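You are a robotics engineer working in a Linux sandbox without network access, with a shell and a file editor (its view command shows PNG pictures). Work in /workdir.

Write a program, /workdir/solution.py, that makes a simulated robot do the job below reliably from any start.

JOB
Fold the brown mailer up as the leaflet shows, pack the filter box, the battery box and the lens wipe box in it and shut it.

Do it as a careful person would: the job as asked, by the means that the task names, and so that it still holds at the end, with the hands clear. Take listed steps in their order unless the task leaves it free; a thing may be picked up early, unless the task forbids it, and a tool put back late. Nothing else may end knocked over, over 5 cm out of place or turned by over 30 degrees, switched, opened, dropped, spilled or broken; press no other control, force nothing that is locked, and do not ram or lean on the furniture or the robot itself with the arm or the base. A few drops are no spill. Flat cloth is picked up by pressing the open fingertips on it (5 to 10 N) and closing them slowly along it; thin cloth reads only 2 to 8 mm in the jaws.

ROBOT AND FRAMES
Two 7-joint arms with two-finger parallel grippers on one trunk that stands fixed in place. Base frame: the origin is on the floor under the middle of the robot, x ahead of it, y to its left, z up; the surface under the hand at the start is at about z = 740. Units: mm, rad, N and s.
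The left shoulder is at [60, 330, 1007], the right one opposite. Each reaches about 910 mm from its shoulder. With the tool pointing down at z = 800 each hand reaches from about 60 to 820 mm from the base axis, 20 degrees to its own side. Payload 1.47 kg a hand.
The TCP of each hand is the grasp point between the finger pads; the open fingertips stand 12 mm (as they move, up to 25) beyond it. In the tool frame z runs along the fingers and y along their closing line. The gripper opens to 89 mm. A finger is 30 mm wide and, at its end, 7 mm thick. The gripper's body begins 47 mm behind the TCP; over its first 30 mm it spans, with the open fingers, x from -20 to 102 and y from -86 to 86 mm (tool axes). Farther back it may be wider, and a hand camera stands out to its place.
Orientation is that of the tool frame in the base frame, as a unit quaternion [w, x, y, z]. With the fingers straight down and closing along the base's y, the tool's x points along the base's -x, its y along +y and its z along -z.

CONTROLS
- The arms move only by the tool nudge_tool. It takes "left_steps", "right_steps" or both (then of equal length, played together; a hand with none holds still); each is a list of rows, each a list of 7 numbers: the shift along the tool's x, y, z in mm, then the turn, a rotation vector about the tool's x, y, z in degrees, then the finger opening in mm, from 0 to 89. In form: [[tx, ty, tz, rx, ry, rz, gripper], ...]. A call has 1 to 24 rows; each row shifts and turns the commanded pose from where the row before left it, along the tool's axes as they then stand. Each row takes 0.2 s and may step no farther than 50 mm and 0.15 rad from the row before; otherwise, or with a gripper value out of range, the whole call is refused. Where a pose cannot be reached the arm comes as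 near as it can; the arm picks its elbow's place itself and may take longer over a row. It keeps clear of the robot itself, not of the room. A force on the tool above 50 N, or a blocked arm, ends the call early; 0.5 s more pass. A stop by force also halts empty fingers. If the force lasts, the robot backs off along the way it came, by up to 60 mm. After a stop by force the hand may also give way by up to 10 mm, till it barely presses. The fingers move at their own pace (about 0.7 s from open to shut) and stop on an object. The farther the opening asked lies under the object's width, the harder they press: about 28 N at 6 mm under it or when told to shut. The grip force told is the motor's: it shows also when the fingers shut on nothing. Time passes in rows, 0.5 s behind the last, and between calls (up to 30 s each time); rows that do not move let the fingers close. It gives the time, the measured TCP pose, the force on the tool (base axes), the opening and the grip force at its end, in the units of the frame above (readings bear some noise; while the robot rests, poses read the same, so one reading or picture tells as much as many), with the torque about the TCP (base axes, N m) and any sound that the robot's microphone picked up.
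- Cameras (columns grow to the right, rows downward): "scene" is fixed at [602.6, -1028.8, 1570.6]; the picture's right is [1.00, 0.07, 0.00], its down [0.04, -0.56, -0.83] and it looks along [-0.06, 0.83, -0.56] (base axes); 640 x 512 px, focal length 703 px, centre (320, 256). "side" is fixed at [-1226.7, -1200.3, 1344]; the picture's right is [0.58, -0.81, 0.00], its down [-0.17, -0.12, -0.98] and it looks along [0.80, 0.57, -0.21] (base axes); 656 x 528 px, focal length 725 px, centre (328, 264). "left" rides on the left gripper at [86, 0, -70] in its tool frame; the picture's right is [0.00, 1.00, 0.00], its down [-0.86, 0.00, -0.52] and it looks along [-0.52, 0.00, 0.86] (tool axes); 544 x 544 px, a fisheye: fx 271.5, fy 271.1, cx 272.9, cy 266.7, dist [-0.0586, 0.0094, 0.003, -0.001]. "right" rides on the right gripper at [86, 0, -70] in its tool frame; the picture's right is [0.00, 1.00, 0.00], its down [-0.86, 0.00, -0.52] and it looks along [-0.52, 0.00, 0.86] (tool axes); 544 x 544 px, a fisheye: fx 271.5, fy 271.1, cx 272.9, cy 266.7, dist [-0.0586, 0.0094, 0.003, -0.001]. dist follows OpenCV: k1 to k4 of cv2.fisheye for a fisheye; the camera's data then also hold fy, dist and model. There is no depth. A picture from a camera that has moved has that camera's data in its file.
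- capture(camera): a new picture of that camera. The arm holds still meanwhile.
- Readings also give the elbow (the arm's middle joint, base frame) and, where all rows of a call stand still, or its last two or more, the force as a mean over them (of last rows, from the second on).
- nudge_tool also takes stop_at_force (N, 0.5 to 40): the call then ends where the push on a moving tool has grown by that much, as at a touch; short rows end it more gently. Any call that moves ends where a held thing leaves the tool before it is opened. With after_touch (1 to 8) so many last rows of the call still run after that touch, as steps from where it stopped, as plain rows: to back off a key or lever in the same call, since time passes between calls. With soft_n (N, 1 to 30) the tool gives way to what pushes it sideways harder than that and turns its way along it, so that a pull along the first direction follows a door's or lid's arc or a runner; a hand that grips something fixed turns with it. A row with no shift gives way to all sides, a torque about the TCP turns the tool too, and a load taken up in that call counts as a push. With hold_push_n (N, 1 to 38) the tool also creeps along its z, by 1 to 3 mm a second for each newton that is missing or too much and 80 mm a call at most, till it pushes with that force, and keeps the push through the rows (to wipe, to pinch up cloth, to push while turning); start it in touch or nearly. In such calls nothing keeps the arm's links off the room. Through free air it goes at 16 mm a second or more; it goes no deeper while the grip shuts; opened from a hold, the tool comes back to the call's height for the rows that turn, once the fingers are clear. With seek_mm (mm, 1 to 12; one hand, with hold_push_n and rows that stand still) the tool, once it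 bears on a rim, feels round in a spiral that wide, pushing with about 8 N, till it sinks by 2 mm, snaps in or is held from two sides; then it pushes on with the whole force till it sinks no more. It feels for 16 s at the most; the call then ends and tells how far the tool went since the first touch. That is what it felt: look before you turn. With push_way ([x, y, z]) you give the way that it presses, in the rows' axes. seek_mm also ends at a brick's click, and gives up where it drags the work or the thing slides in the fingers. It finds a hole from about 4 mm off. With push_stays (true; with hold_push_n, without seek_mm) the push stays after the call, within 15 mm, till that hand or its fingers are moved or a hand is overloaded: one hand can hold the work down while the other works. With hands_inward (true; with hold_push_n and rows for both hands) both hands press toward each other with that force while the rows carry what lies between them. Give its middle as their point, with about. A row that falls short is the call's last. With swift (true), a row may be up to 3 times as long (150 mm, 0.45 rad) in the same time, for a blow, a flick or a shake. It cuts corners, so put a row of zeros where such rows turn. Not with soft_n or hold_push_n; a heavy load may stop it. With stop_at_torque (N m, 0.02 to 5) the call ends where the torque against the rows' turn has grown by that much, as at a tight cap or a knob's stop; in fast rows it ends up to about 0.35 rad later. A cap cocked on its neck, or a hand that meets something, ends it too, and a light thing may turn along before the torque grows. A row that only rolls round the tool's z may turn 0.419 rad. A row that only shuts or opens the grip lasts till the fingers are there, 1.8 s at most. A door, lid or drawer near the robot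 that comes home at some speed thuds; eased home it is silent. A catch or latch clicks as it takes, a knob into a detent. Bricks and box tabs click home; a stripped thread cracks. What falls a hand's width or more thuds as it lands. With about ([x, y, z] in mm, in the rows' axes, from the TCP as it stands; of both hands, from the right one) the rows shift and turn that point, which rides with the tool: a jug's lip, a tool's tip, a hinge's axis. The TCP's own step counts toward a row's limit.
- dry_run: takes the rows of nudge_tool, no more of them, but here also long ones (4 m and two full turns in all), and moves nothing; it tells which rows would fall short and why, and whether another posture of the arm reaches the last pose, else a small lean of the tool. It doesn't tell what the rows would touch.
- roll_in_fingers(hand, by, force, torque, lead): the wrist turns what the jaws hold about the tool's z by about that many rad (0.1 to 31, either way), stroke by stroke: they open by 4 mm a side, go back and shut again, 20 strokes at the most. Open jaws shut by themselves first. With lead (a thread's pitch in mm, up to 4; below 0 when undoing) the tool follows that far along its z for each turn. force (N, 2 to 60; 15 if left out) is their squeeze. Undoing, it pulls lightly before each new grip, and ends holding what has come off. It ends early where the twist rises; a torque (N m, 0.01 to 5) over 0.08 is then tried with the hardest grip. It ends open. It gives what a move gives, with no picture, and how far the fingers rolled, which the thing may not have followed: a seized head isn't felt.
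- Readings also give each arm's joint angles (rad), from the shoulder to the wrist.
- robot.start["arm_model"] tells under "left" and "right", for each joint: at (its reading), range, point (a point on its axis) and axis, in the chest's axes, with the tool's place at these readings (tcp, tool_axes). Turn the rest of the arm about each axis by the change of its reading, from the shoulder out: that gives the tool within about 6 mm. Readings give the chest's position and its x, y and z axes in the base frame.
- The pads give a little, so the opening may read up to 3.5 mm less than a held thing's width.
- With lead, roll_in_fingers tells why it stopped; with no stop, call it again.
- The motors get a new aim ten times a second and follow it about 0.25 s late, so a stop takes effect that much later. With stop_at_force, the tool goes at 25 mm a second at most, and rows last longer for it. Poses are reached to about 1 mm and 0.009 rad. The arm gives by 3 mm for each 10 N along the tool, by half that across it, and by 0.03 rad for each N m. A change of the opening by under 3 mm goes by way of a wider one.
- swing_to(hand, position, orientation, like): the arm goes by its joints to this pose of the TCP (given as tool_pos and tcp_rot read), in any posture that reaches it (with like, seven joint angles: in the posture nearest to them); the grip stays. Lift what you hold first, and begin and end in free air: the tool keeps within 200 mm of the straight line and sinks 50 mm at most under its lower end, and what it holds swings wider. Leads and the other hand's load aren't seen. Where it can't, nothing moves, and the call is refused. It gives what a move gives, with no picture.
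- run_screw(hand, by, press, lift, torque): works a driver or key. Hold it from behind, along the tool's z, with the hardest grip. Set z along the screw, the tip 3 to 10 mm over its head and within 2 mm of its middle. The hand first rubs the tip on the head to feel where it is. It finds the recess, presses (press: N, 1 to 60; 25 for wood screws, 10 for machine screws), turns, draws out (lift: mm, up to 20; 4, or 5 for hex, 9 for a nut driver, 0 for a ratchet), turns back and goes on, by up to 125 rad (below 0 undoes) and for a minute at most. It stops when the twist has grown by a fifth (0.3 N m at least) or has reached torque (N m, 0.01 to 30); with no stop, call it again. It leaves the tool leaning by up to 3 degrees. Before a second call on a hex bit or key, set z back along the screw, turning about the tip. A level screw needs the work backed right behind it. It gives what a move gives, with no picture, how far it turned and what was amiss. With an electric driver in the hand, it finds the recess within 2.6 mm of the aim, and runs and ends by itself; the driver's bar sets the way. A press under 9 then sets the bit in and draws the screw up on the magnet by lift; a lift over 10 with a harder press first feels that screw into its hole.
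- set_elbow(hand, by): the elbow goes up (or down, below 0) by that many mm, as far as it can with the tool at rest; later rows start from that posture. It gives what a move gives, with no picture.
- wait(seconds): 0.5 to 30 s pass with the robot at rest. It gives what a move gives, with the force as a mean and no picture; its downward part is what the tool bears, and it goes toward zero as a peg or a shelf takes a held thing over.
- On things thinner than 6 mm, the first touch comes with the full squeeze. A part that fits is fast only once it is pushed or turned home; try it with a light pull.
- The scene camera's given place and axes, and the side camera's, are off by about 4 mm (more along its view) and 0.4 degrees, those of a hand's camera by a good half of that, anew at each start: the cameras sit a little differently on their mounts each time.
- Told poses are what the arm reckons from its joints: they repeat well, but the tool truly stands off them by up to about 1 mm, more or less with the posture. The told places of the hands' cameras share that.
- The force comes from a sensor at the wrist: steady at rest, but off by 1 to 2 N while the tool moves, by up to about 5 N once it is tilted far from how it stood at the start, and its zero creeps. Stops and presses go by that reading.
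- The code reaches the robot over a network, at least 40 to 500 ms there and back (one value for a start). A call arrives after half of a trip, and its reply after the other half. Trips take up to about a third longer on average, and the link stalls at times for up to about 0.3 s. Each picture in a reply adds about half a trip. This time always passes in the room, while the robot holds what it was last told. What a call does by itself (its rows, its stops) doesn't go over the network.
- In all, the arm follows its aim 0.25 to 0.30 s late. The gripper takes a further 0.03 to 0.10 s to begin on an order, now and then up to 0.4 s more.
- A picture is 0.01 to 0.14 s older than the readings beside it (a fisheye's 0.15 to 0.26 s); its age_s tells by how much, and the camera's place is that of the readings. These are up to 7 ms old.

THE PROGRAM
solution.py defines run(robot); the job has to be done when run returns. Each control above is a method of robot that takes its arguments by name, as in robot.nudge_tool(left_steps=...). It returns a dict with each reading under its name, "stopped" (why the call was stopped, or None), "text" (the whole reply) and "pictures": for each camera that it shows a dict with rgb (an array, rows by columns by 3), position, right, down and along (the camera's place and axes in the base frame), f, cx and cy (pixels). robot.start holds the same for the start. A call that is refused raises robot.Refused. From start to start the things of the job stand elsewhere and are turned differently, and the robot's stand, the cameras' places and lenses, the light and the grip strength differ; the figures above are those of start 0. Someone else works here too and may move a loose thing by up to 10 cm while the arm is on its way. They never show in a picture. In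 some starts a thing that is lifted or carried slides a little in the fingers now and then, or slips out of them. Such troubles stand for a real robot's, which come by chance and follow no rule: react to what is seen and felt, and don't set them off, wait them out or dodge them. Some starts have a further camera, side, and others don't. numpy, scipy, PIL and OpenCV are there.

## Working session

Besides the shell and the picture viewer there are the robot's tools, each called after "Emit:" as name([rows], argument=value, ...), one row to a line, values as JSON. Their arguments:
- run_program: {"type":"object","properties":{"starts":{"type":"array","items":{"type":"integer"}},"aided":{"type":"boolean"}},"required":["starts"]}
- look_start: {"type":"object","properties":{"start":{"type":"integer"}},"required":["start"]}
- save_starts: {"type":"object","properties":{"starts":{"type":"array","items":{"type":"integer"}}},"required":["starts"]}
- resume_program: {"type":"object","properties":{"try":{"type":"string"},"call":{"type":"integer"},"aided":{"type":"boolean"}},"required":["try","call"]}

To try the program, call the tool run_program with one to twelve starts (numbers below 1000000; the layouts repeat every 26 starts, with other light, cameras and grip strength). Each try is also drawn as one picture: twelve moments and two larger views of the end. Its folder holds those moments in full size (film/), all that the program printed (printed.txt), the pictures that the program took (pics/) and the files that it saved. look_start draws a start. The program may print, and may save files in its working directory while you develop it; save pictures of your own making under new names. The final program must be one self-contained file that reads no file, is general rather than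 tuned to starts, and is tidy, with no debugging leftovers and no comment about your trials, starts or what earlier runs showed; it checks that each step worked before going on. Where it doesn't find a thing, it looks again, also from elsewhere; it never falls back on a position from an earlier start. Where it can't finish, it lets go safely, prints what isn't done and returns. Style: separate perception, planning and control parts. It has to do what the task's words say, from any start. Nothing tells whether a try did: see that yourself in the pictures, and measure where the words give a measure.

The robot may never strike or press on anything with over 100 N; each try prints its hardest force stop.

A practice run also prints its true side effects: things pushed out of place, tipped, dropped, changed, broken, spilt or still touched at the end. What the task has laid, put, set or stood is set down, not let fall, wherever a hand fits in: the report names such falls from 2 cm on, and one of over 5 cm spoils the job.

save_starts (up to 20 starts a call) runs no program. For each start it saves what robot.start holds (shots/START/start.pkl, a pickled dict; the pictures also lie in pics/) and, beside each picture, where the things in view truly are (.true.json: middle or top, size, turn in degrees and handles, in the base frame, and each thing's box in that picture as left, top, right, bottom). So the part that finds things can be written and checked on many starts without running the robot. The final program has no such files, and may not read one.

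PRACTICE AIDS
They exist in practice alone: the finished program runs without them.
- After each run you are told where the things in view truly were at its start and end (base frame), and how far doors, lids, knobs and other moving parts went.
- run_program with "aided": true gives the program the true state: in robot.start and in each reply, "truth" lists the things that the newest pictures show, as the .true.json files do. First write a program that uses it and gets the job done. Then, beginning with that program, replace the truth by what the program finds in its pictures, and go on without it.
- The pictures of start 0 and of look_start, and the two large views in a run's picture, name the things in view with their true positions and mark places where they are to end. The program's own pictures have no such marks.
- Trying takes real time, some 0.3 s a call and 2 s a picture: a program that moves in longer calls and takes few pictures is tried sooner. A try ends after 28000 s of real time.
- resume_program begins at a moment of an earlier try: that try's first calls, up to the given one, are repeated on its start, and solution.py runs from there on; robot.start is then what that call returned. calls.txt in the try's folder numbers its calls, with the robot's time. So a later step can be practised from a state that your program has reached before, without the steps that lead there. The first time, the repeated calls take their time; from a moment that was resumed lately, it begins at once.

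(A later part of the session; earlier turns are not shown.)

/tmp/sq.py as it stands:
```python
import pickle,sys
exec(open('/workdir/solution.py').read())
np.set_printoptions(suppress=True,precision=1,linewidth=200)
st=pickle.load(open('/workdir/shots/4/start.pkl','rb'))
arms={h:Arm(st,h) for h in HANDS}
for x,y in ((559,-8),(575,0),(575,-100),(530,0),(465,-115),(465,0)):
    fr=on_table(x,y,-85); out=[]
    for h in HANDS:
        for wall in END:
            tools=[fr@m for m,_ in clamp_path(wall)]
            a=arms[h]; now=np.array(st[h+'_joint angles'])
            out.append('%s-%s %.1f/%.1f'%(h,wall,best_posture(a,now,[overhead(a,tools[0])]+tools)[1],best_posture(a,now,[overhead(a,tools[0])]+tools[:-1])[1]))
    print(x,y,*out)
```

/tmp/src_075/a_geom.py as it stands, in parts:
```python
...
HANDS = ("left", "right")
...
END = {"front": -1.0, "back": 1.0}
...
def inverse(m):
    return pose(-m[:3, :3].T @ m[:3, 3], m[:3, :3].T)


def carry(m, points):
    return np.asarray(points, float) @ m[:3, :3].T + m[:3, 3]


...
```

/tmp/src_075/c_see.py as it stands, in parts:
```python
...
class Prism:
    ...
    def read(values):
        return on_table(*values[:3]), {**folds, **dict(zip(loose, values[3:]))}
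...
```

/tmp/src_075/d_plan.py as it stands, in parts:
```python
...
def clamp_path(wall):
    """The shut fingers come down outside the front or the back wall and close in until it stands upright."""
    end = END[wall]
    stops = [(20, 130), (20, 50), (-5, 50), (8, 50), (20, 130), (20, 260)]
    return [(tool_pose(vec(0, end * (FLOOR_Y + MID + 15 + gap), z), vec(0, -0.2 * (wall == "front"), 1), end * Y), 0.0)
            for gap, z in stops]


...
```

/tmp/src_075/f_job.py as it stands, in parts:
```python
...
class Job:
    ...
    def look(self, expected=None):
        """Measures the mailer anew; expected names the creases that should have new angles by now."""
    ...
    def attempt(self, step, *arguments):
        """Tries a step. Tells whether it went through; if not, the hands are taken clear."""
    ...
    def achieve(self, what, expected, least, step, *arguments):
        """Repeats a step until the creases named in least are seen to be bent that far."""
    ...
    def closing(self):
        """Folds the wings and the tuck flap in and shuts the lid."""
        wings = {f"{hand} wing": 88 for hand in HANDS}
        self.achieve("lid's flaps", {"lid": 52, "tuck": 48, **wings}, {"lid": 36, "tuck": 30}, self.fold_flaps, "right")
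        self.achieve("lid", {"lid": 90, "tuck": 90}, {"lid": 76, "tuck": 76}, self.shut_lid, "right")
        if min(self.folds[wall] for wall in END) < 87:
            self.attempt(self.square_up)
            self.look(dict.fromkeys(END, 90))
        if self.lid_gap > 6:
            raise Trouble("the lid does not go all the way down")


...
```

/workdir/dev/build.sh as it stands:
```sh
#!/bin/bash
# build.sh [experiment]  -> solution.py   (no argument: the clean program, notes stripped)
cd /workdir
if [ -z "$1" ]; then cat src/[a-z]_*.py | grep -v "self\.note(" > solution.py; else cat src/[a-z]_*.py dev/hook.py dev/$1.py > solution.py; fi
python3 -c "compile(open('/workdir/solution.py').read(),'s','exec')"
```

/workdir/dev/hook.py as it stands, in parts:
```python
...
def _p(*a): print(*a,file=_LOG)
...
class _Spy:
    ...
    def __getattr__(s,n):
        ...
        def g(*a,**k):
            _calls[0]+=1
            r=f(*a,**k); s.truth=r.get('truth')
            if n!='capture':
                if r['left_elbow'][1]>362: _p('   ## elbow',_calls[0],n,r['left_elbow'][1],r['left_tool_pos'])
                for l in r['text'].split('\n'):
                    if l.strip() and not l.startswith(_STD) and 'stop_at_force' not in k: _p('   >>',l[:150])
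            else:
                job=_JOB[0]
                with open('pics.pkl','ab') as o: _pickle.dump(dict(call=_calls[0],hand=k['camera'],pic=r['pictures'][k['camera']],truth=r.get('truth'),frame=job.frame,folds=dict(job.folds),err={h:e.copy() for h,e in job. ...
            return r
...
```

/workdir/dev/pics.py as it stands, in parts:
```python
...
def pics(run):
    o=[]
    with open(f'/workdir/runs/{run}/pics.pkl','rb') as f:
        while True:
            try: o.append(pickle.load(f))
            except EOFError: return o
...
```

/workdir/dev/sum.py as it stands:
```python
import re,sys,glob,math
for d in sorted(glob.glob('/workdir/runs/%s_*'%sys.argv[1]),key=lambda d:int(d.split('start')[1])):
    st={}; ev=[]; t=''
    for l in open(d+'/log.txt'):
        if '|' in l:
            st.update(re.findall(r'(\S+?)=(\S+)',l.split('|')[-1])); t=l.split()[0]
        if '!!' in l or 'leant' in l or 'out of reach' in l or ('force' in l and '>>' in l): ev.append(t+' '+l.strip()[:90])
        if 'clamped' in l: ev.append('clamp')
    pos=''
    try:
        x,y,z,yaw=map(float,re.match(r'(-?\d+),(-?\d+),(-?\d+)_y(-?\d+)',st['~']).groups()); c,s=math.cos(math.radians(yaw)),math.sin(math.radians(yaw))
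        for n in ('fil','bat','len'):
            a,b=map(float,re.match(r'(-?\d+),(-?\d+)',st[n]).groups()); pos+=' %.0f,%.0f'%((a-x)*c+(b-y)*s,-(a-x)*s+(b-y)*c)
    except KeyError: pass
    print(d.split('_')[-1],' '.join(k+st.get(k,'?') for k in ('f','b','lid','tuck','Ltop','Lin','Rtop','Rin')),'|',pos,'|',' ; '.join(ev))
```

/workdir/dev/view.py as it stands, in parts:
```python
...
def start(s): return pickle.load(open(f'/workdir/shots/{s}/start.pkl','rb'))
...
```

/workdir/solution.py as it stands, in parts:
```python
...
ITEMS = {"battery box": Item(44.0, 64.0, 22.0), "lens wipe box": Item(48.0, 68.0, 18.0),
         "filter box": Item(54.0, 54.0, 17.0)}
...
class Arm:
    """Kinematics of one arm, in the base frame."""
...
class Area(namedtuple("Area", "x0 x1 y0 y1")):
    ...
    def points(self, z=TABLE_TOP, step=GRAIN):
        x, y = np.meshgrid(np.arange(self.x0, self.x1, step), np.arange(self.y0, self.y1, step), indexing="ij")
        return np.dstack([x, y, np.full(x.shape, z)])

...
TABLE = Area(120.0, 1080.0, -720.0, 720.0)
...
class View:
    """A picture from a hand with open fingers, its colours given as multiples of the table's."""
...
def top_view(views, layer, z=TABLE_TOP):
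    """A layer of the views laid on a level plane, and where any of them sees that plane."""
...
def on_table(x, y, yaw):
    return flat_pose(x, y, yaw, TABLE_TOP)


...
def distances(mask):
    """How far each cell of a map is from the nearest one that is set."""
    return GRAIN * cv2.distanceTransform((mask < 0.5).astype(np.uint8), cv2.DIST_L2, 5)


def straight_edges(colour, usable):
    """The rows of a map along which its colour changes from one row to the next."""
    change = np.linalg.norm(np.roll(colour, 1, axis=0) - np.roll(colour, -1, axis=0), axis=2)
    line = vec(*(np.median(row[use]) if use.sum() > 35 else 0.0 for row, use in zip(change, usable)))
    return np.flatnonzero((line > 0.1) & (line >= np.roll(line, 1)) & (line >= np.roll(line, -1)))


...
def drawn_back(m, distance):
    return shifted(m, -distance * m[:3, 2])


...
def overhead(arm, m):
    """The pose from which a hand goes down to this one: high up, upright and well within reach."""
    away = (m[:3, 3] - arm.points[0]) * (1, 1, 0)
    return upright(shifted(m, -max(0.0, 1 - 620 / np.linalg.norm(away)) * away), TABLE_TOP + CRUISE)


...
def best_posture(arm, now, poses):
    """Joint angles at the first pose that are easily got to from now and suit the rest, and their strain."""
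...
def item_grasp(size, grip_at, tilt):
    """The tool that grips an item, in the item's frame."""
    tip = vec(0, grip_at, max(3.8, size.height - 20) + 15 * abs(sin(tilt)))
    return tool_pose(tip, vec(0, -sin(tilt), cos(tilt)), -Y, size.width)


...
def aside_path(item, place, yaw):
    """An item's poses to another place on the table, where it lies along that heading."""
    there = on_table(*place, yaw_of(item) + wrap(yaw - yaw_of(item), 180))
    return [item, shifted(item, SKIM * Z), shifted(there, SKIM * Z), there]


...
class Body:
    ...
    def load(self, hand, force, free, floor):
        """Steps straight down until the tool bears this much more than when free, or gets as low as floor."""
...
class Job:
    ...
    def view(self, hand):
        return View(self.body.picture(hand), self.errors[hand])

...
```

```bash
cd /workdir && python3 - <<'EOF'
def patch(path, pairs):
    s=open(path).read()
    for a,b in pairs:
        assert s.count(a)==1,(path,a,s.count(a))
        s=s.replace(a,b)
    open(path,'w').write(s)
patch('src/d_plan.py',[("(8, 50), (20, 130), (20, 260)]","(8, 50), (20, 130), (20, 180)]")])
patch('src/f_job.py',[("""        if min(self.folds[wall] for wall in END) < 87:
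            self.attempt(self.square_up)
            self.look(dict.fromkeys(END, 90))
""","""        if min(self.folds[wall] for wall in END) < 87:
            self.achieve("front or the back wall", dict.fromkeys(END, 90), dict.fromkeys(END, 86), self.square_up)
""")])
patch('dev/hook.py',[("""                for l in r['text'].split('\\n'):
""","""                if 'left the tool' in str(r['stopped']) and _JOB[0].frame is not None:
                    for h in HANDS:
                        if h+'_steps' in k: _p('   SLIP #%d'%_calls[0],h,'rows',len(k[h+'_steps']),'at',carry(inverse(_JOB[0].frame),r[h+'_tool_pos']),r[h+'_width'],r.get('heard'))
                for l in r['text'].split('\\n'):
""")])
EOF
dev/build.sh; sed -i 's/((559,-8),(575,0),(575,-100),(530,0),(465,-115),(465,0))/((559,-8),(575,10),(575,-130),(530,10),(465,-130),(465,10))/' /tmp/sq.py; python3 /tmp/sq.py; grep -h -A7 ">>.*left the tool" runs/0[5-7]*/log.txt | grep -B1 -A5 "TROUBLE" | cut -c1-200 | head -70
```

```text
559 -8 left-front 0.2/0.2 left-back 2.3/1.6 right-front 0.1/0.1 right-back 2.3/1.6
575 10 left-front 0.2/0.2 left-back 2.8/1.8 right-front 0.1/0.1 right-back 10.7/3.1
575 -130 left-front 1.7/1.7 left-back 66.4/57.0 right-front 0.8/0.8 right-back 1.6/1.6
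530 10 left-front 0.2/0.2 left-back 1.6/1.6 right-front 0.1/0.1 right-back 1.6/1.6
465 -130 left-front 0.2/0.2 left-back 1.9/1.7 right-front 0.4/0.4 right-back 0.1/0.1
465 10 left-front 0.3/0.3 left-back 0.4/0.4 right-front 0.1/0.1 right-back 1.2/1.2
   >> stopped in row 11 (right hand): the held thing left the tool; the commanded pose is now the measured one
   !! TROUBLE a move was stopped: stopped in row 11 (right hand): the held thing left the tool; the commanded pose is now the measured one
863.0 #338 look | bat=600,-435,751_y58
      seen [506.6 -21.3 -87.9] f=89 Rfe=90 b=84 Rbe=90 lid=1 Lfe=90 Lbe=90 Rout=88 Rtop=88 Rin=90 Lout=88 Ltop=90 Lin=90
863.0 #338 inside lens wipe box [  52.1   21.3 -178.2] 83.2 18.0 |
878.0 #343 enter right 0.5 |
883.0 #346 hover battery box 1.4 0.8 86.2 |
--
   >> stopped in row 18 (right hand): the held thing left the tool; the commanded pose is now the measured one
   !! TROUBLE a move was stopped: stopped in row 18 (right hand): the held thing left the tool; the commanded pose is now the measured one
907.9 #357 look | bat=492,-364,751_y57
      seen [506.6 -21.3 -87.9] f=88 Rfe=90 b=84 Rbe=90 lid=1 Lfe=90 Lbe=90 Rout=87 Rtop=88 Rin=90 Lout=88 Ltop=89 Lin=90
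907.9 #357 inside lens wipe box [  52.4   21.4 -178. ] 77.6 18.0 |
922.8 #362 enter right 0.7 |
928.4 #365 hover battery box 1.5 0.3 80.2 |
--
   >> stopped in row 14 (right hand): the held thing left the tool; the commanded pose is now the measured one
   !! TROUBLE a move was stopped: stopped in row 14 (right hand): the held thing left the tool; the commanded pose is now the measured one
998.3 #381 look | bat=489,-376,751_y-124
      seen [511.3 -20.  -89.6] f=87 Rfe=90 b=86 Rbe=89 lid=0 Lfe=90 Lbe=89 Rout=88 Rtop=87 Rin=90 Lout=88 Ltop=91 Lin=90
998.3 #381 inside lens wipe box 53.8 26.9 80.8 18.0 |
1015.7 #386 enter right 0.7 |
1021.6 #389 hover battery box 4.3 0.0 80.5 |
--
   >> stopped in row 9 (left hand): the held thing left the tool; the commanded pose is now the measured one
   !! TROUBLE a move was stopped: stopped in row 9 (left hand): the held thing left the tool; the commanded pose is now the measured one
1236.8 #418 look | fil=532,362,748_y164
      seen [490.9 -29.8 -84.5] f=87 Rfe=90 b=88 Rbe=90 lid=0 Lfe=90 Lbe=90 Rout=88 Rtop=89 Rin=90 Lout=88 Ltop=90 Lin=90
1236.8 #418 inside battery box -59.2 18.5 98.5 22.0 |
1236.8 #418 inside lens wipe box 52.5 19.8 75.0 18.0 |
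1258.1 #423 enter left 0.3 |
--
   >> stopped in row 16 (left hand): the held thing left the tool; the commanded pose is now the measured one
   !! TROUBLE a move was stopped: stopped in row 16 (left hand): the held thing left the tool; the commanded pose is now the measured one
1291.7 #437 look | fil=428,337,748_y131
      seen [490.8 -29.6 -84.5] f=87 Rfe=90 b=89 Rbe=90 lid=0 Lfe=90 Lbe=90 Rout=88 Rtop=89 Rin=90 Lout=89 Ltop=90 Lin=90
1291.7 #437 inside battery box -59.0 18.5 97.0 22.0 |
1291.7 #437 inside lens wipe box 52.4 19.9 77.2 18.0 |
1311.9 #442 enter left 0.2 |
--
   >> stopped in row 12 (right hand): the held thing left the tool; the commanded pose is now the measured one
   !! TROUBLE a move was stopped: stopped in row 12 (right hand): the held thing left the tool; the commanded pose is now the measured one
1015.3 #374 look | len=589,-449,749_y55
      seen [483.2 -26.1 -83.5] f=85 Rfe=89 b=84 Rbe=90 lid=1 Lfe=89 Lbe=89 Rout=88 Rtop=89 Rin=90 Lout=90 Ltop=90 Lin=90
1031.3 #379 enter right 0.7 | b=85
1036.4 #382 hover lens wipe box 1.4 1.1 78.0 |
1042.9 #385 gripped 47.2 |
--
   >> stopped in row 16 (right hand): the held thing left the tool; the commanded pose is now the measured one
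   !! TROUBLE a move was stopped: stopped in row 16 (right hand): the held thing left the tool; the commanded pose is now the measured one
1126.9 #417 look | bat=497,-387,751_y-124
      seen [483.5 -26.  -83.4] f=84 Rfe=89 b=84 Rbe=90 lid=0 Lfe=89 Lbe=89 Rout=88 Rtop=88 Rin=90 Lout=89 Ltop=90 Lin=90
1126.9 #417 inside lens wipe box 53.8 19.7 73.7 18.0 |
1143.1 #422 enter right 1.1 |
1148.8 #425 hover battery box 2.4 0.6 77.9 |
--
   >> stopped in row 8 (right hand): the held thing left the tool; the commanded pose is now the measured one
   !! TROUBLE a move was stopped: stopped in row 8 (right hand): the held thing left the tool; the commanded pose is now the measured one
 48.8 #18 enter right 0.1 | bat=655,-309,751_y61
 57.5 #21 hover lens wipe box 1.8 0.0 78.0 |
 63.7 #24 gripped 47.5 | len=495,-236,749_y-75
 69.3 #26 set down [-1.8 -0.9  0.7] 47.5 | len=496,-438,749_y-130
 91.7 #38 survey 348.0 [-0.7 -2.5  3.  -0.  -0.1 -0.1] [ 2.4 -1.3 -3.4 -0.  -0.  -0.2] |
--
   >> stopped in row 17 (right hand): the held thing left the tool; the commanded pose is now the measured one
   !! TROUBLE a move was stopped: stopped in row 17 (right hand): the held thing left the tool; the commanded pose is now the measured one
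925.3 #351 look | bat=500,-381,751_y57
      seen [513.4 -30.  -88.2] f=89 Rfe=90 b=88 Rbe=90 lid=1 Lfe=90 Lbe=90 Rout=89 Rtop=90 Rin=90 Lout=89 Ltop=90 Lin=90
925.3 #351 inside lens wipe box 53.9 19.7 82.6 18.0 |
936.5 #355 enter right 0.5 |
```

```bash
cd /workdir && sed -i 's/(20, 130), (20, 180)\]/(20, 130), (20, 160)]/' src/d_plan.py && dev/build.sh && python3 /tmp/sq.py && dev/build.sh x0
```

```text
559 -8 left-front 0.2/0.2 left-back 1.6/1.6 right-front 0.1/0.1 right-back 1.6/1.6
575 10 left-front 0.2/0.2 left-back 1.8/1.8 right-front 0.1/0.1 right-back 3.1/3.1
575 -130 left-front 1.7/1.7 left-back 57.0/57.0 right-front 0.8/0.8 right-back 1.6/1.6
530 10 left-front 0.2/0.2 left-back 1.6/1.6 right-front 0.1/0.1 right-back 1.6/1.6
465 -130 left-front 0.2/0.2 left-back 1.7/1.7 right-front 0.4/0.4 right-back 0.1/0.1
465 10 left-front 0.3/0.3 left-back 0.4/0.4 right-front 0.1/0.1 right-back 1.2/1.2
```

Emit:
run_program(starts=[100,101,103,108,111], aided=true)

```text
start 100: the program ran to its end; ended at 1128 s after 461 calls; force stops 0; side effects: none; picture: runs/076_start100/film.png
truly, at the start (base frame, mm): brown mailer middle [568.0, -14.0, 741.0], turned -82.0 degrees; filter box middle [486.0, 288.0, 748.0], turned 83.0 degrees; brown mailer inside top [572.0, -14.0, 743.0], turned -82.0 degrees; battery box middle [477.0, -259.0, 751.0], turned -82.0 degrees; lens wipe box middle [731.0, -308.0, 749.0], turned 173.0 degrees; brown mailer right front ear middle [495.0, -149.0, 741.0], turned to -0.0 degrees (shut 90.0, open 0.0); brown mailer left front ear middle [459.0, 93.0, 741.0], turned to -0.0 degrees (shut 90.0, open 0.0); brown mailer front wall middle [476.0, -28.0, 741.0], turned to 0.0 degrees (shut 90.0, open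 0.0); brown mailer right wall top middle [592.0, -177.0, 741.0], turned to 0.0 degrees (shut 90.0, open 0.0); brown mailer right inner wall middle [597.0, -211.0, 741.0], turned to 0.0 degrees (shut 90.0, open 0.0); brown mailer right outer wall middle [587.0, -143.0, 741.0], turned to 0.0 degrees (shut 90.0, open 0.0); brown mailer left outer wall middle [549.0, 114.0, 741.0], turned to 0.0 degrees (shut 90.0, open 0.0); brown mailer left wall top middle [544.0, 149.0, 741.0], turned to 0.0 degrees (shut 90.0, open 0.0); brown mailer left inner wall middle [539.0, 183.0, 741.0], turned to 0.0 degrees (shut 90.0, open 0.0); brown mailer right back ear middle [677.0, -122.0, 741.0], turned to 0.0 degrees (shut 90.0, open 0.0); brown mailer left back ear middle [641.0, 120.0, 741.0], turned to 0.0 degrees (shut 90.0, open 0.0)
truly, at the end (base frame, mm): brown mailer middle [517.0, -30.0, 741.0], turned -86.0 degrees; filter box middle [497.0, -28.0, 751.0], turned 4.0 degrees; brown mailer inside top [521.0, -30.0, 743.0], turned -86.0 degrees; battery box middle [530.0, 29.0, 754.0], turned 94.0 degrees; lens wipe box middle [535.0, -82.0, 752.0], turned 95.0 degrees; brown mailer left wall top middle [511.0, 65.0, 805.0], turned to 87.7 degrees (shut 90.0, open 0.0); brown mailer right wall top middle [524.0, -125.0, 804.0], turned to 90.8 degrees (shut 90.0, open 0.0); brown mailer left front ear middle [476.0, 62.0, 772.0], turned to 89.5 degrees (shut 90.0, open 0.0); brown mailer left lid wing middle [512.0, 57.0, 780.0], turned to 87.9 degrees (shut 90.0, open 0.0); brown mailer right front ear middle [490.0, -128.0, 772.0], turned to 89.5 degrees (shut 90.0, open 0.0); brown mailer right lid wing middle [524.0, -118.0, 780.0], turned to 87.9 degrees (shut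 90.0, open 0.0); brown mailer lid middle [519.0, -30.0, 804.0], turned to 90.5 degrees (shut 90.0, open 0.0); brown mailer left outer wall middle [510.0, 68.0, 773.0], turned to 89.6 degrees (shut 90.0, open 0.0); brown mailer left inner wall middle [511.0, 61.0, 774.0], turned to 92.7 degrees (shut 90.0, open 0.0); brown mailer right outer wall middle [524.0, -129.0, 773.0], turned to 89.6 degrees (shut 90.0, open 0.0); brown mailer right inner wall middle [524.0, -122.0, 773.0], turned to 89.6 degrees (shut 90.0, open 0.0)
truly, parts that move: brown mailer right front ear turns from 90 (shut) to 0 (open) degrees: -0 at the start, -0.2 to 148.6 on the way, 89.5 at the end; brown mailer left front ear turns from 90 (shut) to 0 (open) degrees: -0 at the start, -2 to 145.3 on the way, 89.5 at the end; brown mailer front wall turns from 90 (shut) to 0 (open) degrees: 0 at the start, 0 to 135.8 on the way, 89.3 at the end; brown mailer right wall top turns from 90 (shut) to 0 (open) degrees: 0 at the start, -2.5 to 94.4 on the way, 90.8 at the end; brown mailer right inner wall turns from 90 (shut) to 0 (open) degrees: 0 at the start, 0 to 140 on the way, 89.6 at the end; brown mailer right outer wall turns from 90 (shut) to 0 (open) degrees: 0 at the start, -0.6 to 90.5 on the way, 89.6 at the end; brown mailer left outer wall turns from 90 (shut) to 0 (open) degrees: 0 at the start, 0 to 90.5 on the way, 89.6 at the end; brown mailer left wall top turns from 90 (shut) to 0 (open) degrees: 0 at the start, -1.8 to 89.6 on the way, 87.7 at the end
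Trying again: a move was stopped: stopped in row 8 (right hand): the held thing left the tool; the commanded pose is now the measured one.
The mailer is folded, packed and shut.

start 101: the program ran to its end; ended at 1090 s after 438 calls; force stops 0; side effects: none; picture: runs/076_start101/film.png
truly, at the start (base frame, mm): brown mailer middle [501.0, 43.0, 741.0], turned -128.0 degrees; filter box middle [488.0, 381.0, 748.0], turned -36.0 degrees; brown mailer inside top [504.0, 41.0, 743.0], turned -128.0 degrees; battery box middle [493.0, -203.0, 751.0], turned -70.0 degrees; lens wipe box middle [404.0, -224.0, 749.0], turned 161.0 degrees; brown mailer right back ear middle [499.0, -110.0, 741.0], turned to 0.0 degrees (shut 90.0, open 0.0); brown mailer right wall top middle [401.0, -88.0, 741.0], turned to 0.0 degrees (shut 90.0, open 0.0); brown mailer right inner wall middle [380.0, -115.0, 741.0], turned to 0.0 degrees (shut 90.0, open 0.0); brown mailer right outer wall middle [422.0, -60.0, 741.0], turned to 0.0 degrees (shut 90.0, open 0.0); brown mailer right lid wing middle [581.0, -157.0, 741.0], turned to 0.0 degrees (shut 90.0, open 0.0); brown mailer right front ear middle [354.0, 2.0, 741.0], turned to -0.0 degrees (shut 90.0, open 0.0); brown mailer back wall middle [575.0, -14.0, 741.0], turned to -0.0 degrees (shut 90.0, open 0.0); brown mailer lid middle [647.0, -69.0, 741.0], turned to -0.0 degrees (shut 90.0, open 0.0); brown mailer front wall middle [428.0, 100.0, 741.0], turned to 0.0 degrees (shut 90.0, open 0.0); brown mailer left front ear middle [503.0, 196.0, 741.0], turned to -0.0 degrees (shut 90.0, open 0.0); brown mailer left outer wall middle [580.0, 146.0, 741.0], turned to 0.0 degrees (shut 90.0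, open 0.0)
truly, at the end (base frame, mm): brown mailer middle [491.0, -28.0, 741.0], turned -86.0 degrees; filter box middle [479.0, -25.0, 751.0], turned -85.0 degrees; brown mailer inside top [495.0, -28.0, 743.0], turned -86.0 degrees; battery box middle [504.0, 32.0, 754.0], turned -85.0 degrees; lens wipe box middle [514.0, -79.0, 752.0], turned -85.0 degrees; brown mailer left wall top middle [484.0, 66.0, 805.0], turned to 86.1 degrees (shut 90.0, open 0.0); brown mailer right wall top middle [498.0, -123.0, 805.0], turned to 89.0 degrees (shut 90.0, open 0.0); brown mailer left front ear middle [450.0, 64.0, 773.0], turned to 89.5 degrees (shut 90.0, open 0.0); brown mailer right front ear middle [464.0, -126.0, 773.0], turned to 89.5 degrees (shut 90.0, open 0.0); brown mailer left lid wing middle [487.0, 59.0, 781.0], turned to 87.9 degrees (shut 90.0, open 0.0); brown mailer right lid wing middle [500.0, -116.0, 781.0], turned to 88.1 degrees (shut 90.0, open 0.0); brown mailer lid middle [494.0, -28.0, 804.0], turned to 91.8 degrees (shut 90.0, open 0.0); brown mailer left outer wall middle [484.0, 70.0, 773.0], turned to 89.6 degrees (shut 90.0, open 0.0); brown mailer left inner wall middle [485.0, 63.0, 774.0], turned to 94.3 degrees (shut 90.0, open 0.0); brown mailer right outer wall middle [499.0, -127.0, 773.0], turned to 89.6 degrees (shut 90.0, open 0.0); brown mailer right inner wall middle [498.0, -120.0, 774.0], turned to 91.2 degrees (shut 90.0, open 0.0)
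truly, parts that move: brown mailer right back ear turns from 90 (shut) to 0 (open) degrees: 0 at the start, -0.7 to 144.6 on the way, 89.6 at the end; brown mailer right wall top turns from 90 (shut) to 0 (open) degrees: 0 at the start, -2.7 to 92.6 on the way, 89 at the end; brown mailer right inner wall turns from 90 (shut) to 0 (open) degrees: 0 at the start, 0 to 140.8 on the way, 91.2 at the end; brown mailer right outer wall turns from 90 (shut) to 0 (open) degrees: 0 at the start, -0.4 to 90.5 on the way, 89.6 at the end; brown mailer right lid wing turns from 90 (shut) to 0 (open) degrees: 0 at the start, 0 to 88.8 on the way, 88.1 at the end; brown mailer right front ear turns from 90 (shut) to 0 (open) degrees: -0 at the start, -0.2 to 147.6 on the way, 89.5 at the end; brown mailer back wall turns from 90 (shut) to 0 (open) degrees: -0 at the start, -0.1 to 136.1 on the way, 88.6 at the end; brown mailer lid turns from 90 (shut) to 0 (open) degrees: -0 at the start, -0.3 to 91.8 on the way, 91.8 at the end
The mailer is folded, packed and shut.

start 103: the program ran to its end; ended at 1090 s after 437 calls; force stops 0; side effects: none; picture: runs/076_start103/film.png
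truly, at the start (base frame, mm): brown mailer middle [516.0, 68.0, 741.0], turned -93.0 degrees; filter box middle [427.0, 417.0, 748.0], turned 165.0 degrees; brown mailer inside top [520.0, 67.0, 743.0], turned -93.0 degrees; battery box middle [381.0, -201.0, 751.0], turned -41.0 degrees; lens wipe box middle [605.0, -267.0, 749.0], turned -57.0 degrees; brown mailer left front ear middle [431.0, 194.0, 741.0], turned to -0.0 degrees (shut 90.0, open 0.0); brown mailer right inner wall middle [506.0, -131.0, 741.0], turned to 0.0 degrees (shut 90.0, open 0.0); brown mailer right wall top middle [508.0, -97.0, 741.0], turned to 0.0 degrees (shut 90.0, open 0.0); brown mailer left wall top middle [525.0, 232.0, 741.0], turned to 0.0 degrees (shut 90.0, open 0.0); brown mailer left inner wall middle [526.0, 266.0, 741.0], turned to 0.0 degrees (shut 90.0, open 0.0); brown mailer left outer wall middle [523.0, 197.0, 741.0], turned to 0.0 degrees (shut 90.0, open 0.0); brown mailer right front ear middle [418.0, -50.0, 741.0], turned to -0.0 degrees (shut 90.0, open 0.0); brown mailer right outer wall middle [509.0, -62.0, 741.0], turned to 0.0 degrees (shut 90.0, open 0.0); brown mailer front wall middle [423.0, 72.0, 741.0], turned to 0.0 degrees (shut 90.0, open 0.0); brown mailer right back ear middle [601.0, -59.0, 741.0], turned to 0.0 degrees (shut 90.0, open 0.0); brown mailer left back ear middle [614.0, 185.0, 741.0], turned to 0.0 degrees (shut 90.0, open 0.0)
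truly, at the end (base frame, mm): brown mailer middle [501.0, -25.0, 741.0], turned -83.0 degrees; filter box middle [481.0, -21.0, 751.0], turned 7.0 degrees; brown mailer inside top [505.0, -24.0, 743.0], turned -83.0 degrees; battery box middle [511.0, 36.0, 754.0], turned -83.0 degrees; lens wipe box middle [520.0, -77.0, 752.0], turned -78.0 degrees; brown mailer left wall top middle [489.0, 70.0, 805.0], turned to 88.0 degrees (shut 90.0, open 0.0); brown mailer right wall top middle [513.0, -119.0, 805.0], turned to 84.4 degrees (shut 90.0, open 0.0); brown mailer left front ear middle [455.0, 65.0, 772.0], turned to 89.5 degrees (shut 90.0, open 0.0); brown mailer left lid wing middle [490.0, 62.0, 780.0], turned to 87.9 degrees (shut 90.0, open 0.0); brown mailer right front ear middle [479.0, -124.0, 772.0], turned to 89.5 degrees (shut 90.0, open 0.0); brown mailer left outer wall middle [489.0, 73.0, 773.0], turned to 89.6 degrees (shut 90.0, open 0.0); brown mailer lid middle [502.0, -25.0, 804.0], turned to 90.0 degrees (shut 90.0, open 0.0); brown mailer left inner wall middle [489.0, 66.0, 774.0], turned to 92.4 degrees (shut 90.0, open 0.0); brown mailer right lid wing middle [512.0, -112.0, 780.0], turned to 88.5 degrees (shut 90.0, open 0.0); brown mailer right inner wall middle [512.0, -116.0, 774.0], turned to 95.4 degrees (shut 90.0, open 0.0); brown mailer right outer wall middle [513.0, -123.0, 773.0], turned to 89.6 degrees (shut 90.0, open 0.0)
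truly, parts that move: brown mailer left front ear turns from 90 (shut) to 0 (open) degrees: -0 at the start, -2.2 to 147.3 on the way, 89.5 at the end; brown mailer right inner wall turns from 90 (shut) to 0 (open) degrees: 0 at the start, 0 to 139.2 on the way, 95.4 at the end; brown mailer right wall top turns from 90 (shut) to 0 (open) degrees: 0 at the start, -1.9 to 87.6 on the way, 84.4 at the end; brown mailer left wall top turns from 90 (shut) to 0 (open) degrees: 0 at the start, -2.4 to 89.9 on the way, 88 at the end; brown mailer left inner wall turns from 90 (shut) to 0 (open) degrees: 0 at the start, 0 to 141.1 on the way, 92.4 at the end; brown mailer left outer wall turns from 90 (shut) to 0 (open) degrees: 0 at the start, -0.1 to 90.5 on the way, 89.6 at the end; brown mailer right front ear turns from 90 (shut) to 0 (open) degrees: -0 at the start, -0.7 to 146.7 on the way, 89.5 at the end; brown mailer right outer wall turns from 90 (shut) to 0 (open) degrees: 0 at the start, 0 to 90.5 on the way, 89.6 at the end
The mailer is folded, packed and shut.

start 108: the program ran to its end; ended at 1140 s after 453 calls; force stops 0; side effects: none; picture: runs/076_start108/film.png
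truly, at the start (base frame, mm): brown mailer middle [572.0, -77.0, 741.0], turned -63.0 degrees; filter box middle [568.0, 190.0, 748.0], turned 15.0 degrees; brown mailer inside top [576.0, -75.0, 743.0], turned -63.0 degrees; battery box middle [593.0, -398.0, 751.0], turned 110.0 degrees; lens wipe box middle [739.0, -357.0, 749.0], turned -53.0 degrees; brown mailer left inner wall middle [481.0, 100.0, 741.0], turned to 0.0 degrees (shut 90.0, open 0.0); brown mailer left wall top middle [497.0, 70.0, 741.0], turned to 0.0 degrees (shut 90.0, open 0.0); brown mailer left outer wall middle [513.0, 38.0, 741.0], turned to 0.0 degrees (shut 90.0, open 0.0); brown mailer left front ear middle [435.0, -10.0, 741.0], turned to -0.0 degrees (shut 90.0, open 0.0); brown mailer left back ear middle [598.0, 73.0, 741.0], turned to 0.0 degrees (shut 90.0, open 0.0); brown mailer right front ear middle [546.0, -228.0, 741.0], turned to -0.0 degrees (shut 90.0, open 0.0); brown mailer right inner wall middle [663.0, -255.0, 741.0], turned to 0.0 degrees (shut 90.0, open 0.0); brown mailer right wall top middle [647.0, -224.0, 741.0], turned to 0.0 degrees (shut 90.0, open 0.0); brown mailer right outer wall middle [631.0, -193.0, 741.0], turned to 0.0 degrees (shut 90.0, open 0.0); brown mailer front wall middle [489.0, -119.0, 741.0], turned to 0.0 degrees (shut 90.0, open 0.0); brown mailer left lid wing middle [687.0, 105.0, 741.0], turned to 0.0 degrees (shut 90.0, open 0.0)
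truly, at the end (base frame, mm): brown mailer middle [553.0, -13.0, 741.0], turned -82.0 degrees; brown mailer inside top [557.0, -12.0, 743.0], turned -82.0 degrees; battery box middle [558.0, 48.0, 754.0], turned -82.0 degrees; lens wipe box middle [572.0, -63.0, 752.0], turned -80.0 degrees; brown mailer left wall top middle [539.0, 82.0, 805.0], turned to 84.4 degrees (shut 90.0, open 0.0); brown mailer right wall top middle [567.0, -107.0, 805.0], turned to 85.2 degrees (shut 90.0, open 0.0); brown mailer left front ear middle [506.0, 77.0, 772.0], turned to 89.6 degrees (shut 90.0, open 0.0); brown mailer left lid wing middle [541.0, 74.0, 780.0], turned to 87.9 degrees (shut 90.0, open 0.0); brown mailer right front ear middle [533.0, -112.0, 772.0], turned to 89.6 degrees (shut 90.0, open 0.0); brown mailer left outer wall middle [539.0, 85.0, 773.0], turned to 89.6 degrees (shut 90.0, open 0.0); brown mailer left inner wall middle [540.0, 78.0, 774.0], turned to 96.0 degrees (shut 90.0, open 0.0); brown mailer lid middle [554.0, -12.0, 804.0], turned to 90.5 degrees (shut 90.0, open 0.0); brown mailer right lid wing middle [566.0, -99.0, 780.0], turned to 88.1 degrees (shut 90.0, open 0.0); brown mailer right inner wall middle [566.0, -104.0, 774.0], turned to 95.0 degrees (shut 90.0, open 0.0); brown mailer right outer wall middle [567.0, -110.0, 773.0], turned to 89.6 degrees (shut 90.0, open 0.0); brown mailer tuck flap middle [495.0, -21.0, 775.0], turned to 89.1 degrees (shut 90.0, open 0.0)
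truly, parts that move: brown mailer left inner wall turns from 90 (shut) to 0 (open) degrees: 0 at the start, 0 to 140.2 on the way, 96 at the end; brown mailer left wall top turns from 90 (shut) to 0 (open) degrees: 0 at the start, -2.6 to 86.9 on the way, 84.4 at the end; brown mailer left outer wall turns from 90 (shut) to 0 (open) degrees: 0 at the start, -0.1 to 90.5 on the way, 89.6 at the end; brown mailer left front ear turns from 90 (shut) to 0 (open) degrees: -0 at the start, -2.3 to 149.9 on the way, 89.6 at the end; brown mailer left back ear turns from 90 (shut) to 0 (open) degrees: 0 at the start, -3.8 to 146.4 on the way, 89.6 at the end; brown mailer right front ear turns from 90 (shut) to 0 (open) degrees: -0 at the start, -0.8 to 147.1 on the way, 89.6 at the end; brown mailer right inner wall turns from 90 (shut) to 0 (open) degrees: 0 at the start, 0 to 139.7 on the way, 95 at the end; brown mailer right wall top turns from 90 (shut) to 0 (open) degrees: 0 at the start, -2.5 to 88.9 on the way, 85.2 at the end
The mailer is folded, packed and shut.

start 111: the program ran to its end; ended at 1054 s after 369 calls; force stops 0; side effects: none; picture: runs/076_start111/film.png
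truly, at the start (base frame, mm): brown mailer middle [530.0, -183.0, 741.0], turned -65.0 degrees; filter box middle [507.0, 243.0, 748.0], turned -2.0 degrees; brown mailer inside top [534.0, -182.0, 743.0], turned -65.0 degrees; battery box middle [799.0, -301.0, 751.0], turned 64.0 degrees; lens wipe box middle [734.0, -392.0, 749.0], turned -17.0 degrees; brown mailer right front ear middle [499.0, -333.0, 741.0], turned to -0.0 degrees (shut 90.0, open 0.0); brown mailer front wall middle [446.0, -222.0, 741.0], turned to 0.0 degrees (shut 90.0, open 0.0); brown mailer right outer wall middle [585.0, -301.0, 741.0], turned to 0.0 degrees (shut 90.0, open 0.0); brown mailer right wall top middle [600.0, -333.0, 741.0], turned to 0.0 degrees (shut 90.0, open 0.0); brown mailer right inner wall middle [614.0, -364.0, 741.0], turned to 0.0 degrees (shut 90.0, open 0.0); brown mailer left inner wall middle [447.0, -3.0, 741.0], turned to 0.0 degrees (shut 90.0, open 0.0); brown mailer left wall top middle [461.0, -34.0, 741.0], turned to 0.0 degrees (shut 90.0, open 0.0); brown mailer left outer wall middle [476.0, -65.0, 741.0], turned to 0.0 degrees (shut 90.0, open 0.0); brown mailer left front ear middle [396.0, -111.0, 741.0], turned to -0.0 degrees (shut 90.0, open 0.0); brown mailer right back ear middle [665.0, -256.0, 741.0], turned to 0.0 degrees (shut 90.0, open 0.0); brown mailer back wall middle [615.0, -144.0, 741.0], turned to -0.0 degrees (shut 90.0, open 0.0)
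truly, at the end (base frame, mm): brown mailer middle [504.0, -31.0, 741.0], turned -86.0 degrees; filter box middle [505.0, 356.0, 748.0], turned 40.0 degrees; brown mailer inside top [508.0, -31.0, 743.0], turned -86.0 degrees; battery box middle [799.0, -301.0, 751.0], turned 64.0 degrees; lens wipe box middle [806.0, -393.0, 749.0], turned -20.0 degrees; brown mailer right lid wing middle [576.0, -137.0, 865.0], turned to 0.1 degrees (shut 90.0, open 0.0); brown mailer tuck flap middle [572.0, -26.0, 952.0], turned to -0.0 degrees (shut 90.0, open 0.0); brown mailer left lid wing middle [562.0, 84.0, 865.0], turned to 0.1 degrees (shut 90.0, open 0.0); brown mailer right wall top middle [510.0, -126.0, 805.0], turned to 88.0 degrees (shut 90.0, open 0.0); brown mailer lid middle [569.0, -27.0, 864.0], turned to -0.3 degrees (shut 90.0, open 0.0); brown mailer right outer wall middle [510.0, -129.0, 773.0], turned to 89.6 degrees (shut 90.0, open 0.0); brown mailer right inner wall middle [510.0, -122.0, 774.0], turned to 91.4 degrees (shut 90.0, open 0.0); brown mailer right back ear middle [545.0, -123.0, 773.0], turned to 89.5 degrees (shut 90.0, open 0.0); brown mailer right front ear middle [476.0, -128.0, 772.0], turned to 89.5 degrees (shut 90.0, open 0.0); brown mailer left wall top middle [497.0, 64.0, 805.0], turned to 88.0 degrees (shut 90.0, open 0.0); brown mailer left outer wall middle [497.0, 67.0, 773.0], turned to 89.6 degrees (shut 90.0, open 0.0)
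truly, parts that move: brown mailer right front ear turns from 90 (shut) to 0 (open) degrees: -0 at the start, -0.7 to 147.5 on the way, 89.5 at the end; brown mailer front wall turns from 90 (shut) to 0 (open) degrees: 0 at the start, -0.1 to 136.1 on the way, 90 at the end; brown mailer right outer wall turns from 90 (shut) to 0 (open) degrees: 0 at the start, 0 to 90.5 on the way, 89.6 at the end; brown mailer right wall top turns from 90 (shut) to 0 (open) degrees: 0 at the start, -1.4 to 89.4 on the way, 88 at the end; brown mailer right inner wall turns from 90 (shut) to 0 (open) degrees: 0 at the start, 0 to 139.5 on the way, 91.4 at the end; brown mailer left inner wall turns from 90 (shut) to 0 (open) degrees: 0 at the start, 0 to 140.2 on the way, 91.4 at the end; brown mailer left wall top turns from 90 (shut) to 0 (open) degrees: 0 at the start, -2.7 to 89.1 on the way, 88 at the end; brown mailer left outer wall turns from 90 (shut) to 0 (open) degrees: 0 at the start, -0.1 to 90.5 on the way, 89.6 at the end
Trying again: the lens wipe box has moved.
Trying again: the right arm does not reach its work.
Trying again: the right arm does not reach its work.
Trying again: the right arm does not reach its work.
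Trying again: the right arm does not reach its work.
Trying again: the right arm does not reach its work.
Trying again: the right arm does not reach its work.
Trying again: the right arm does not reach its work.
Stopped because the lens wipe box could not be packed. Not done: packing, shutting the lid.
```

```bash
cd /workdir; python3 dev/sum.py 076; grep -h SLIP runs/076*/log.txt; grep -n -A14 "hover lens" runs/076_start111/log.txt | cut -c1-170 | tail -22; cat > /tmp/mv.py <<'EOF'
import re,glob,math
for f in sorted(glob.glob('/workdir/runs/0[5-7]*/log.txt')):
    L=open(f).read().split('\n'); st={}; hist={}
    for i,l in enumerate(L):
        if '|' in l:
            for k,v in re.findall(r'(fil|bat|len)=(\S+)',l.split('|')[-1]):
                hist.setdefault(k,[]).append((i,tuple(map(int,re.match(r'(-?\d+),(-?\d+)',v).groups()))))
    for i,l in enumerate(L):
        m=re.search(r'TROUBLE the (...).* (has moved|not where)',l)
        if m and m.group(1) in hist:
            h=hist[m.group(1)]
            js=[j for j,(n,_) in enumerate(h) if n<i-2]
            if not js: continue
            a=h[js[-1]][1]; after=[p for n,p in h if i-2<=n<i+8]
            if after: b=after[-1] if len(after)<3 else after[1]; print(f.split('/')[-2][:3]+f.split('start')[1][:-8],m.group(1),a,(b[0]-a[0],b[1]-a[1]),end=' ; ')
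EOF
python3 /tmp/mv.py
```

```text
start100 f89 b91 lid91 tuck89 Ltop88 Lin93 Rtop91 Rin90 |  -3,-20 -58,17 53,14 | 54.7 !! TROUBLE a move was stopped: stopped in row 8 (right hand): the held thing left the tool
start101 f88 b91 lid92 tuck88 Ltop86 Lin94 Rtop89 Rin91 |  -4,-12 -59,17 52,19 | 
start103 f89 b91 lid90 tuck90 Ltop88 Lin92 Rtop84 Rin95 |  -6,-19 -59,17 54,13 | 
start108 f90 b90 lid91 tuck89 Ltop84 Lin96 Rtop85 Rin95 |  -4,-22 -60,13 52,12 | 236.2 >> right hand out of reach, approached as far as the arm can: row 18 (row 18: the arm is s ; clamp
start111 f90 b88 lid? tuck? Ltop88 Lin91 Rtop88 Rin91 |  -386,28 290,275 382,276 | 843.9 !! TROUBLE the lens wipe box has moved ; 870.0 !! TROUBLE the right arm does not reach its work ; 896.3 !! TROUBLE the right arm does not reach its work ; 922.4 !! TROUBLE the right arm does not reach its work ; 948.5 !! TROUBLE the right arm does not reach its work ; 974.7 !! TROUBLE the right arm does not reach its work ; 1000.9 !! TROUBLE the right arm does not reach its work ; 1026.9 !! TROUBLE the right arm does not reach its work ; 1041.0 !! TROUBLE the lens wipe box could not be packed
   SLIP #27 right rows 11 at [ 323.7 -141.7   68. ] 38.0 None
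   SLIP #261 right rows 2 at [86.5 -1.2 60.6] 24.7 None
   SLIP #269 right rows 3 at [94.5  0.5 48.7] 13.3 None
   SLIP #276 right rows 3 at [96.   0.9 39.2] 9.9 None
   SLIP #279 right rows 2 at [95.8  0.5 37.6] 9.6 None
   SLIP #302 left rows 2 at [-84.6  -0.7  70.6] 32.0 None
   SLIP #442 right rows 2 at [  1.  -25.7 120.1] 63.7 None
   SLIP #445 right rows 4 at [  0.5 -22.2 119.3] 54.9 None
   SLIP #239 right rows 2 at [86.1  0.8 64.6] 31.2 None
   SLIP #241 right rows 2 at [87.9 -0.6 59.3] 26.5 None
   SLIP #249 right rows 4 at [95.5 -0.3 47.5] 15.2 None
   SLIP #256 right rows 3 at [96.3 -1.1 39.2] 10.0 None
   SLIP #282 left rows 2 at [-85.3  -1.6  65.7] 31.2 None
   SLIP #426 right rows 2 at [  0.4 -32.7  91.5] 37.2 None
   SLIP #241 right rows 2 at [86.5  0.2 64.1] 28.8 None
   SLIP #282 left rows 2 at [-86.3  -0.2  59.9] 21.6 None
   SLIP #283 left rows 2 at [-86.7  -0.5  59.4] 20.8 None
   SLIP #419 right rows 2 at [  0.7 -26.3 120.4] 66.4 None
   SLIP #233 right rows 2 at [88.8  0.2 59.4] 24.8 None
   SLIP #241 right rows 4 at [95.8  0.6 47.7] 12.8 None
   SLIP #274 left rows 2 at [-86.2   0.1  63.5] 28.3 None
   SLIP #276 left rows 2 at [-86.8  -1.7  59.4] 26.5 None
   SLIP #226 right rows 2 at [84.9  0.5 70.8] 32.0 None
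121:835.1 #298 hover lens wipe box 1.4 0.2 68.9 |
122:843.9 #303 hover lens wipe box 72.7 3.1 88.9 | len=806,-393,749_y-20
123-   !! TROUBLE the lens wipe box has moved
124-858.0 #309 look |
125-      seen [503.8 -30.5 -86.2] f=89 Rfe=90 b=88 Rbe=90 lid=1 Lfe=90 Lbe=90 Rout=88 Rtop=89 Rin=90 Lout=89 Ltop=90 Lin=90
126-870.0 #313 enter right 20.3 |
127-   !! TROUBLE the right arm does not reach its work
128-884.2 #317 look |
129-      seen [503.5 -30.7 -86.2] f=90 Rfe=90 b=88 Rbe=90 lid=1 Lfe=90 Lbe=90 Rout=88 Rtop=88 Rin=90 Lout=89 Ltop=90 Lin=90
130-896.3 #321 enter right 19.4 |
131-   !! TROUBLE the right arm does not reach its work
132-910.3 #325 look |
133-      seen [503.4 -30.9 -86.2] f=89 Rfe=90 b=87 Rbe=90 lid=1 Lfe=90 Lbe=90 Rout=88 Rtop=88 Rin=90 Lout=88 Ltop=90 Lin=90
134-922.4 #329 enter right 20.8 |
135-   !! TROUBLE the right arm does not reach its work
136-936.6 #333 look |
05720 bat (524, -203) (-76, -66) ; 0574 len (739, -357) (-183, 120) ; 0576 fil (636, 261) (-28, 59) ; 05913 bat (610, -505) (65, -1) ; 05917 bat (500, -328) (-67, -53) ; 06525 bat (381, -201) (30, -91) ; 06529 fil (466, 208) (33, -93) ; 076111 len (734, -392) (72, -1) ; 
```

```bash
cd /workdir && cat dev/pics.py | head -40; dev/build.sh; cat > /tmp/wall.py <<'EOF'
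import pickle,sys,glob
exec(open('/workdir/solution.py').read())
np.set_printoptions(suppress=True,precision=0,linewidth=200)
def first(run,n=4):
    out=[]
    with open(run+'/pics.pkl','rb') as f:
        for _ in range(n): out.append(pickle.load(f))
    return out
done=set(); tiles=[]
for run in sorted(glob.glob('/workdir/runs/0[5-7]*'),reverse=True):
    s=int(run.split('start')[1])
    if s%26 in done: continue
    try: P=first(run)
    except Exception: continue
    if P[0]['frame'] is not None: continue
    done.add(s%26)
    views=[View(p['pic'],np.zeros(6)) for p in P]
    (red, seen), (green, _), (blue, _) = (top_view(views, lambda view: np.log(view.rgb[..., k])) for k in range(3))
    colour = cv2.GaussianBlur(np.dstack([green, 3 * (red - blue), 3 * (red - green)]), (0, 0), 1.0)
    x, y, _ = np.moveaxis(TABLE.points(), 2, 0)
    usable=distances(~seen)>12
    fronts = x[straight_edges(colour, usable & (y > -450) & (y < 300) & (x < 460)), 0]; edge=fronts.max() if len(fronts) else 300
    R=y[0, straight_edges(colour.transpose(1, 0, 2), (usable & (x > edge + 20) & (y < -440)).T)]
    L=y[0, straight_edges(colour.transpose(1, 0, 2), (usable & (x > edge + 20) & (x<edge+400) & (y > 430)).T)]
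    fil=[t['centre'] for p in P for t in (p['truth'] or []) if t['name']=='filter box']
    print(s%26,s,edge,'R',R.max(initial=-999),'L',L[:3],'filter',fil[0][:2] if fil else None)
EOF
python3 /tmp/wall.py | sort -n
```

```text
exec(open('/workdir/dev/view.py').read())
def pics(run):
    o=[]
    with open(f'/workdir/runs/{run}/pics.pkl','rb') as f:
        while True:
            try: o.append(pickle.load(f))
            except EOFError: return o
def view_of(p): return View(p['pic'],p['err'][p['hand']].copy())
def over(v,parts,thing=None):
    im=np.clip(v.rgb*180,0,255).astype(np.uint8)[...,::-1].copy()
    if thing: im[v.mask(thing)>0]=(0,255,255)
    im[v.clear==0]=im[v.clear==0]//2+40
    for pr,pl in parts:
        for u in v.project(carry(pl,pr.points)): cv2.circle(im,tuple(int(round(k)) for k in u),0,(255,0,255),-1)
    return im
def sheet(ims,k=3):
    ims=list(ims)
    while len(ims)%k: ims.append(0*ims[0])
    cv2.imwrite('/workdir/pics/a.png',np.vstack([np.hstack(ims[i:i+k]) for i in range(0,len(ims),k)]))
0 78 352.0 R -544.0 L [640. 660. 716.] filter [543.0, 368.0]
1 79 352.0 R -548.0 L [640. 716.] filter [418.0, 334.0]
2 80 348.0 R -548.0 L [648. 716.] filter [514.0, 443.0]
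3 81 348.0 R -700.0 L [488. 512. 716.] filter [466.0, 208.0]
4 108 448.0 R -596.0 L [716.] filter [568.0, 190.0]
5 83 352.0 R -600.0 L [588. 608. 716.] filter [519.0, 314.0]
6 84 348.0 R -652.0 L [540. 560. 716.] filter [527.0, 239.0]
7 111 396.0 R -700.0 L [492. 508. 716.] filter [507.0, 243.0]
8 86 400.0 R -604.0 L [716.] filter [422.0, 283.0]
9 87 348.0 R -600.0 L [596. 616. 716.] filter [496.0, 381.0]
10 88 348.0 R -552.0 L [644. 716.] filter [436.0, 343.0]
11 89 448.0 R -700.0 L [488. 508. 716.] filter [633.0, 154.0]
12 90 244.0 R -552.0 L [716.] filter [328.0, 298.0]
13 91 348.0 R -696.0 L [492. 508. 716.] filter [486.0, 256.0]
14 92 400.0 R -504.0 L [684. 716.] filter [633.0, 482.0]
15 93 400.0 R -500.0 L [692. 716.] filter [518.0, 348.0]
16 94 300.0 R -600.0 L [600. 620. 716.] filter [575.0, 291.0]
17 95 396.0 R -556.0 L [716.] filter [495.0, 380.0]
18 96 400.0 R -552.0 L [644. 716.] filter [512.0, 386.0]
19 97 248.0 R -552.0 L [640. 716.] filter [387.0, 400.0]
20 98 396.0 R -496.0 L [692. 716.] filter [534.0, 376.0]
21 99 248.0 R -452.0 L [716.] filter [457.0, 471.0]
22 100 400.0 R -604.0 L [588. 608. 716.] filter [486.0, 288.0]
23 101 348.0 R -552.0 L [716.] filter [488.0, 381.0]
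24 24 300.0 R -500.0 L [680. 716.] filter [428.0, 377.0]
25 103 396.0 R -500.0 L [692. 716.] filter [427.0, 417.0]
```

```bash
cd /workdir && cat > /tmp/far.py <<'EOF'
import pickle,sys,time
exec(open('/workdir/solution.py').read())
st=pickle.load(open('/workdir/shots/4/start.pkl','rb'))
a=Arm(st,'right'); now=np.array(st['right_joint angles']); size=ITEMS['lens wipe box']
for d in (740,780,820,860):
  for off in (0,45):
    out=[]
    for tilt in (-10,-25,-40,-55):
        it=on_table(60+d,-350,90+off); g=item_grasp(size,0,tilt)
        tools=[m@g for m in aside_path(it,(660,-350),90+off)]
        out.append('%d:%.1f'%(tilt,best_posture(a,now,[overhead(a,tools[0]),drawn_back(tools[0],70)]+tools)[1]))
    print(d,off,*out)
EOF
python3 /tmp/far.py; for f in runs/07[46]*/log.txt runs/069*/log.txt; do echo -n "$(awk '/Lin=9/{p=1} p&&/set down/{n++} END{print n}' $f) "; done
```

```text
740 0 -10:1.6 -25:1.6 -40:1.6 -55:2.5
740 45 -10:2.7 -25:1.7 -40:1.7 -55:1.7
780 0 -10:14.4 -25:1.6 -40:1.6 -55:1.6
780 45 -10:37.0 -25:2.7 -40:1.7 -55:1.7
820 0 -10:45.5 -25:3.3 -40:1.6 -55:1.6
820 45 -10:71.5 -25:28.5 -40:5.0 -55:2.5
860 0 -10:97.9 -25:38.4 -40:3.1 -55:2.4
860 45 -10:97.8 -25:65.0 -40:49.2 -55:26.3
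3 3 3 3 3 4 3 3 3 3 3 3 3 3 3 4  3 3 3 3 3 3 4 4 4 3 3 3 
```

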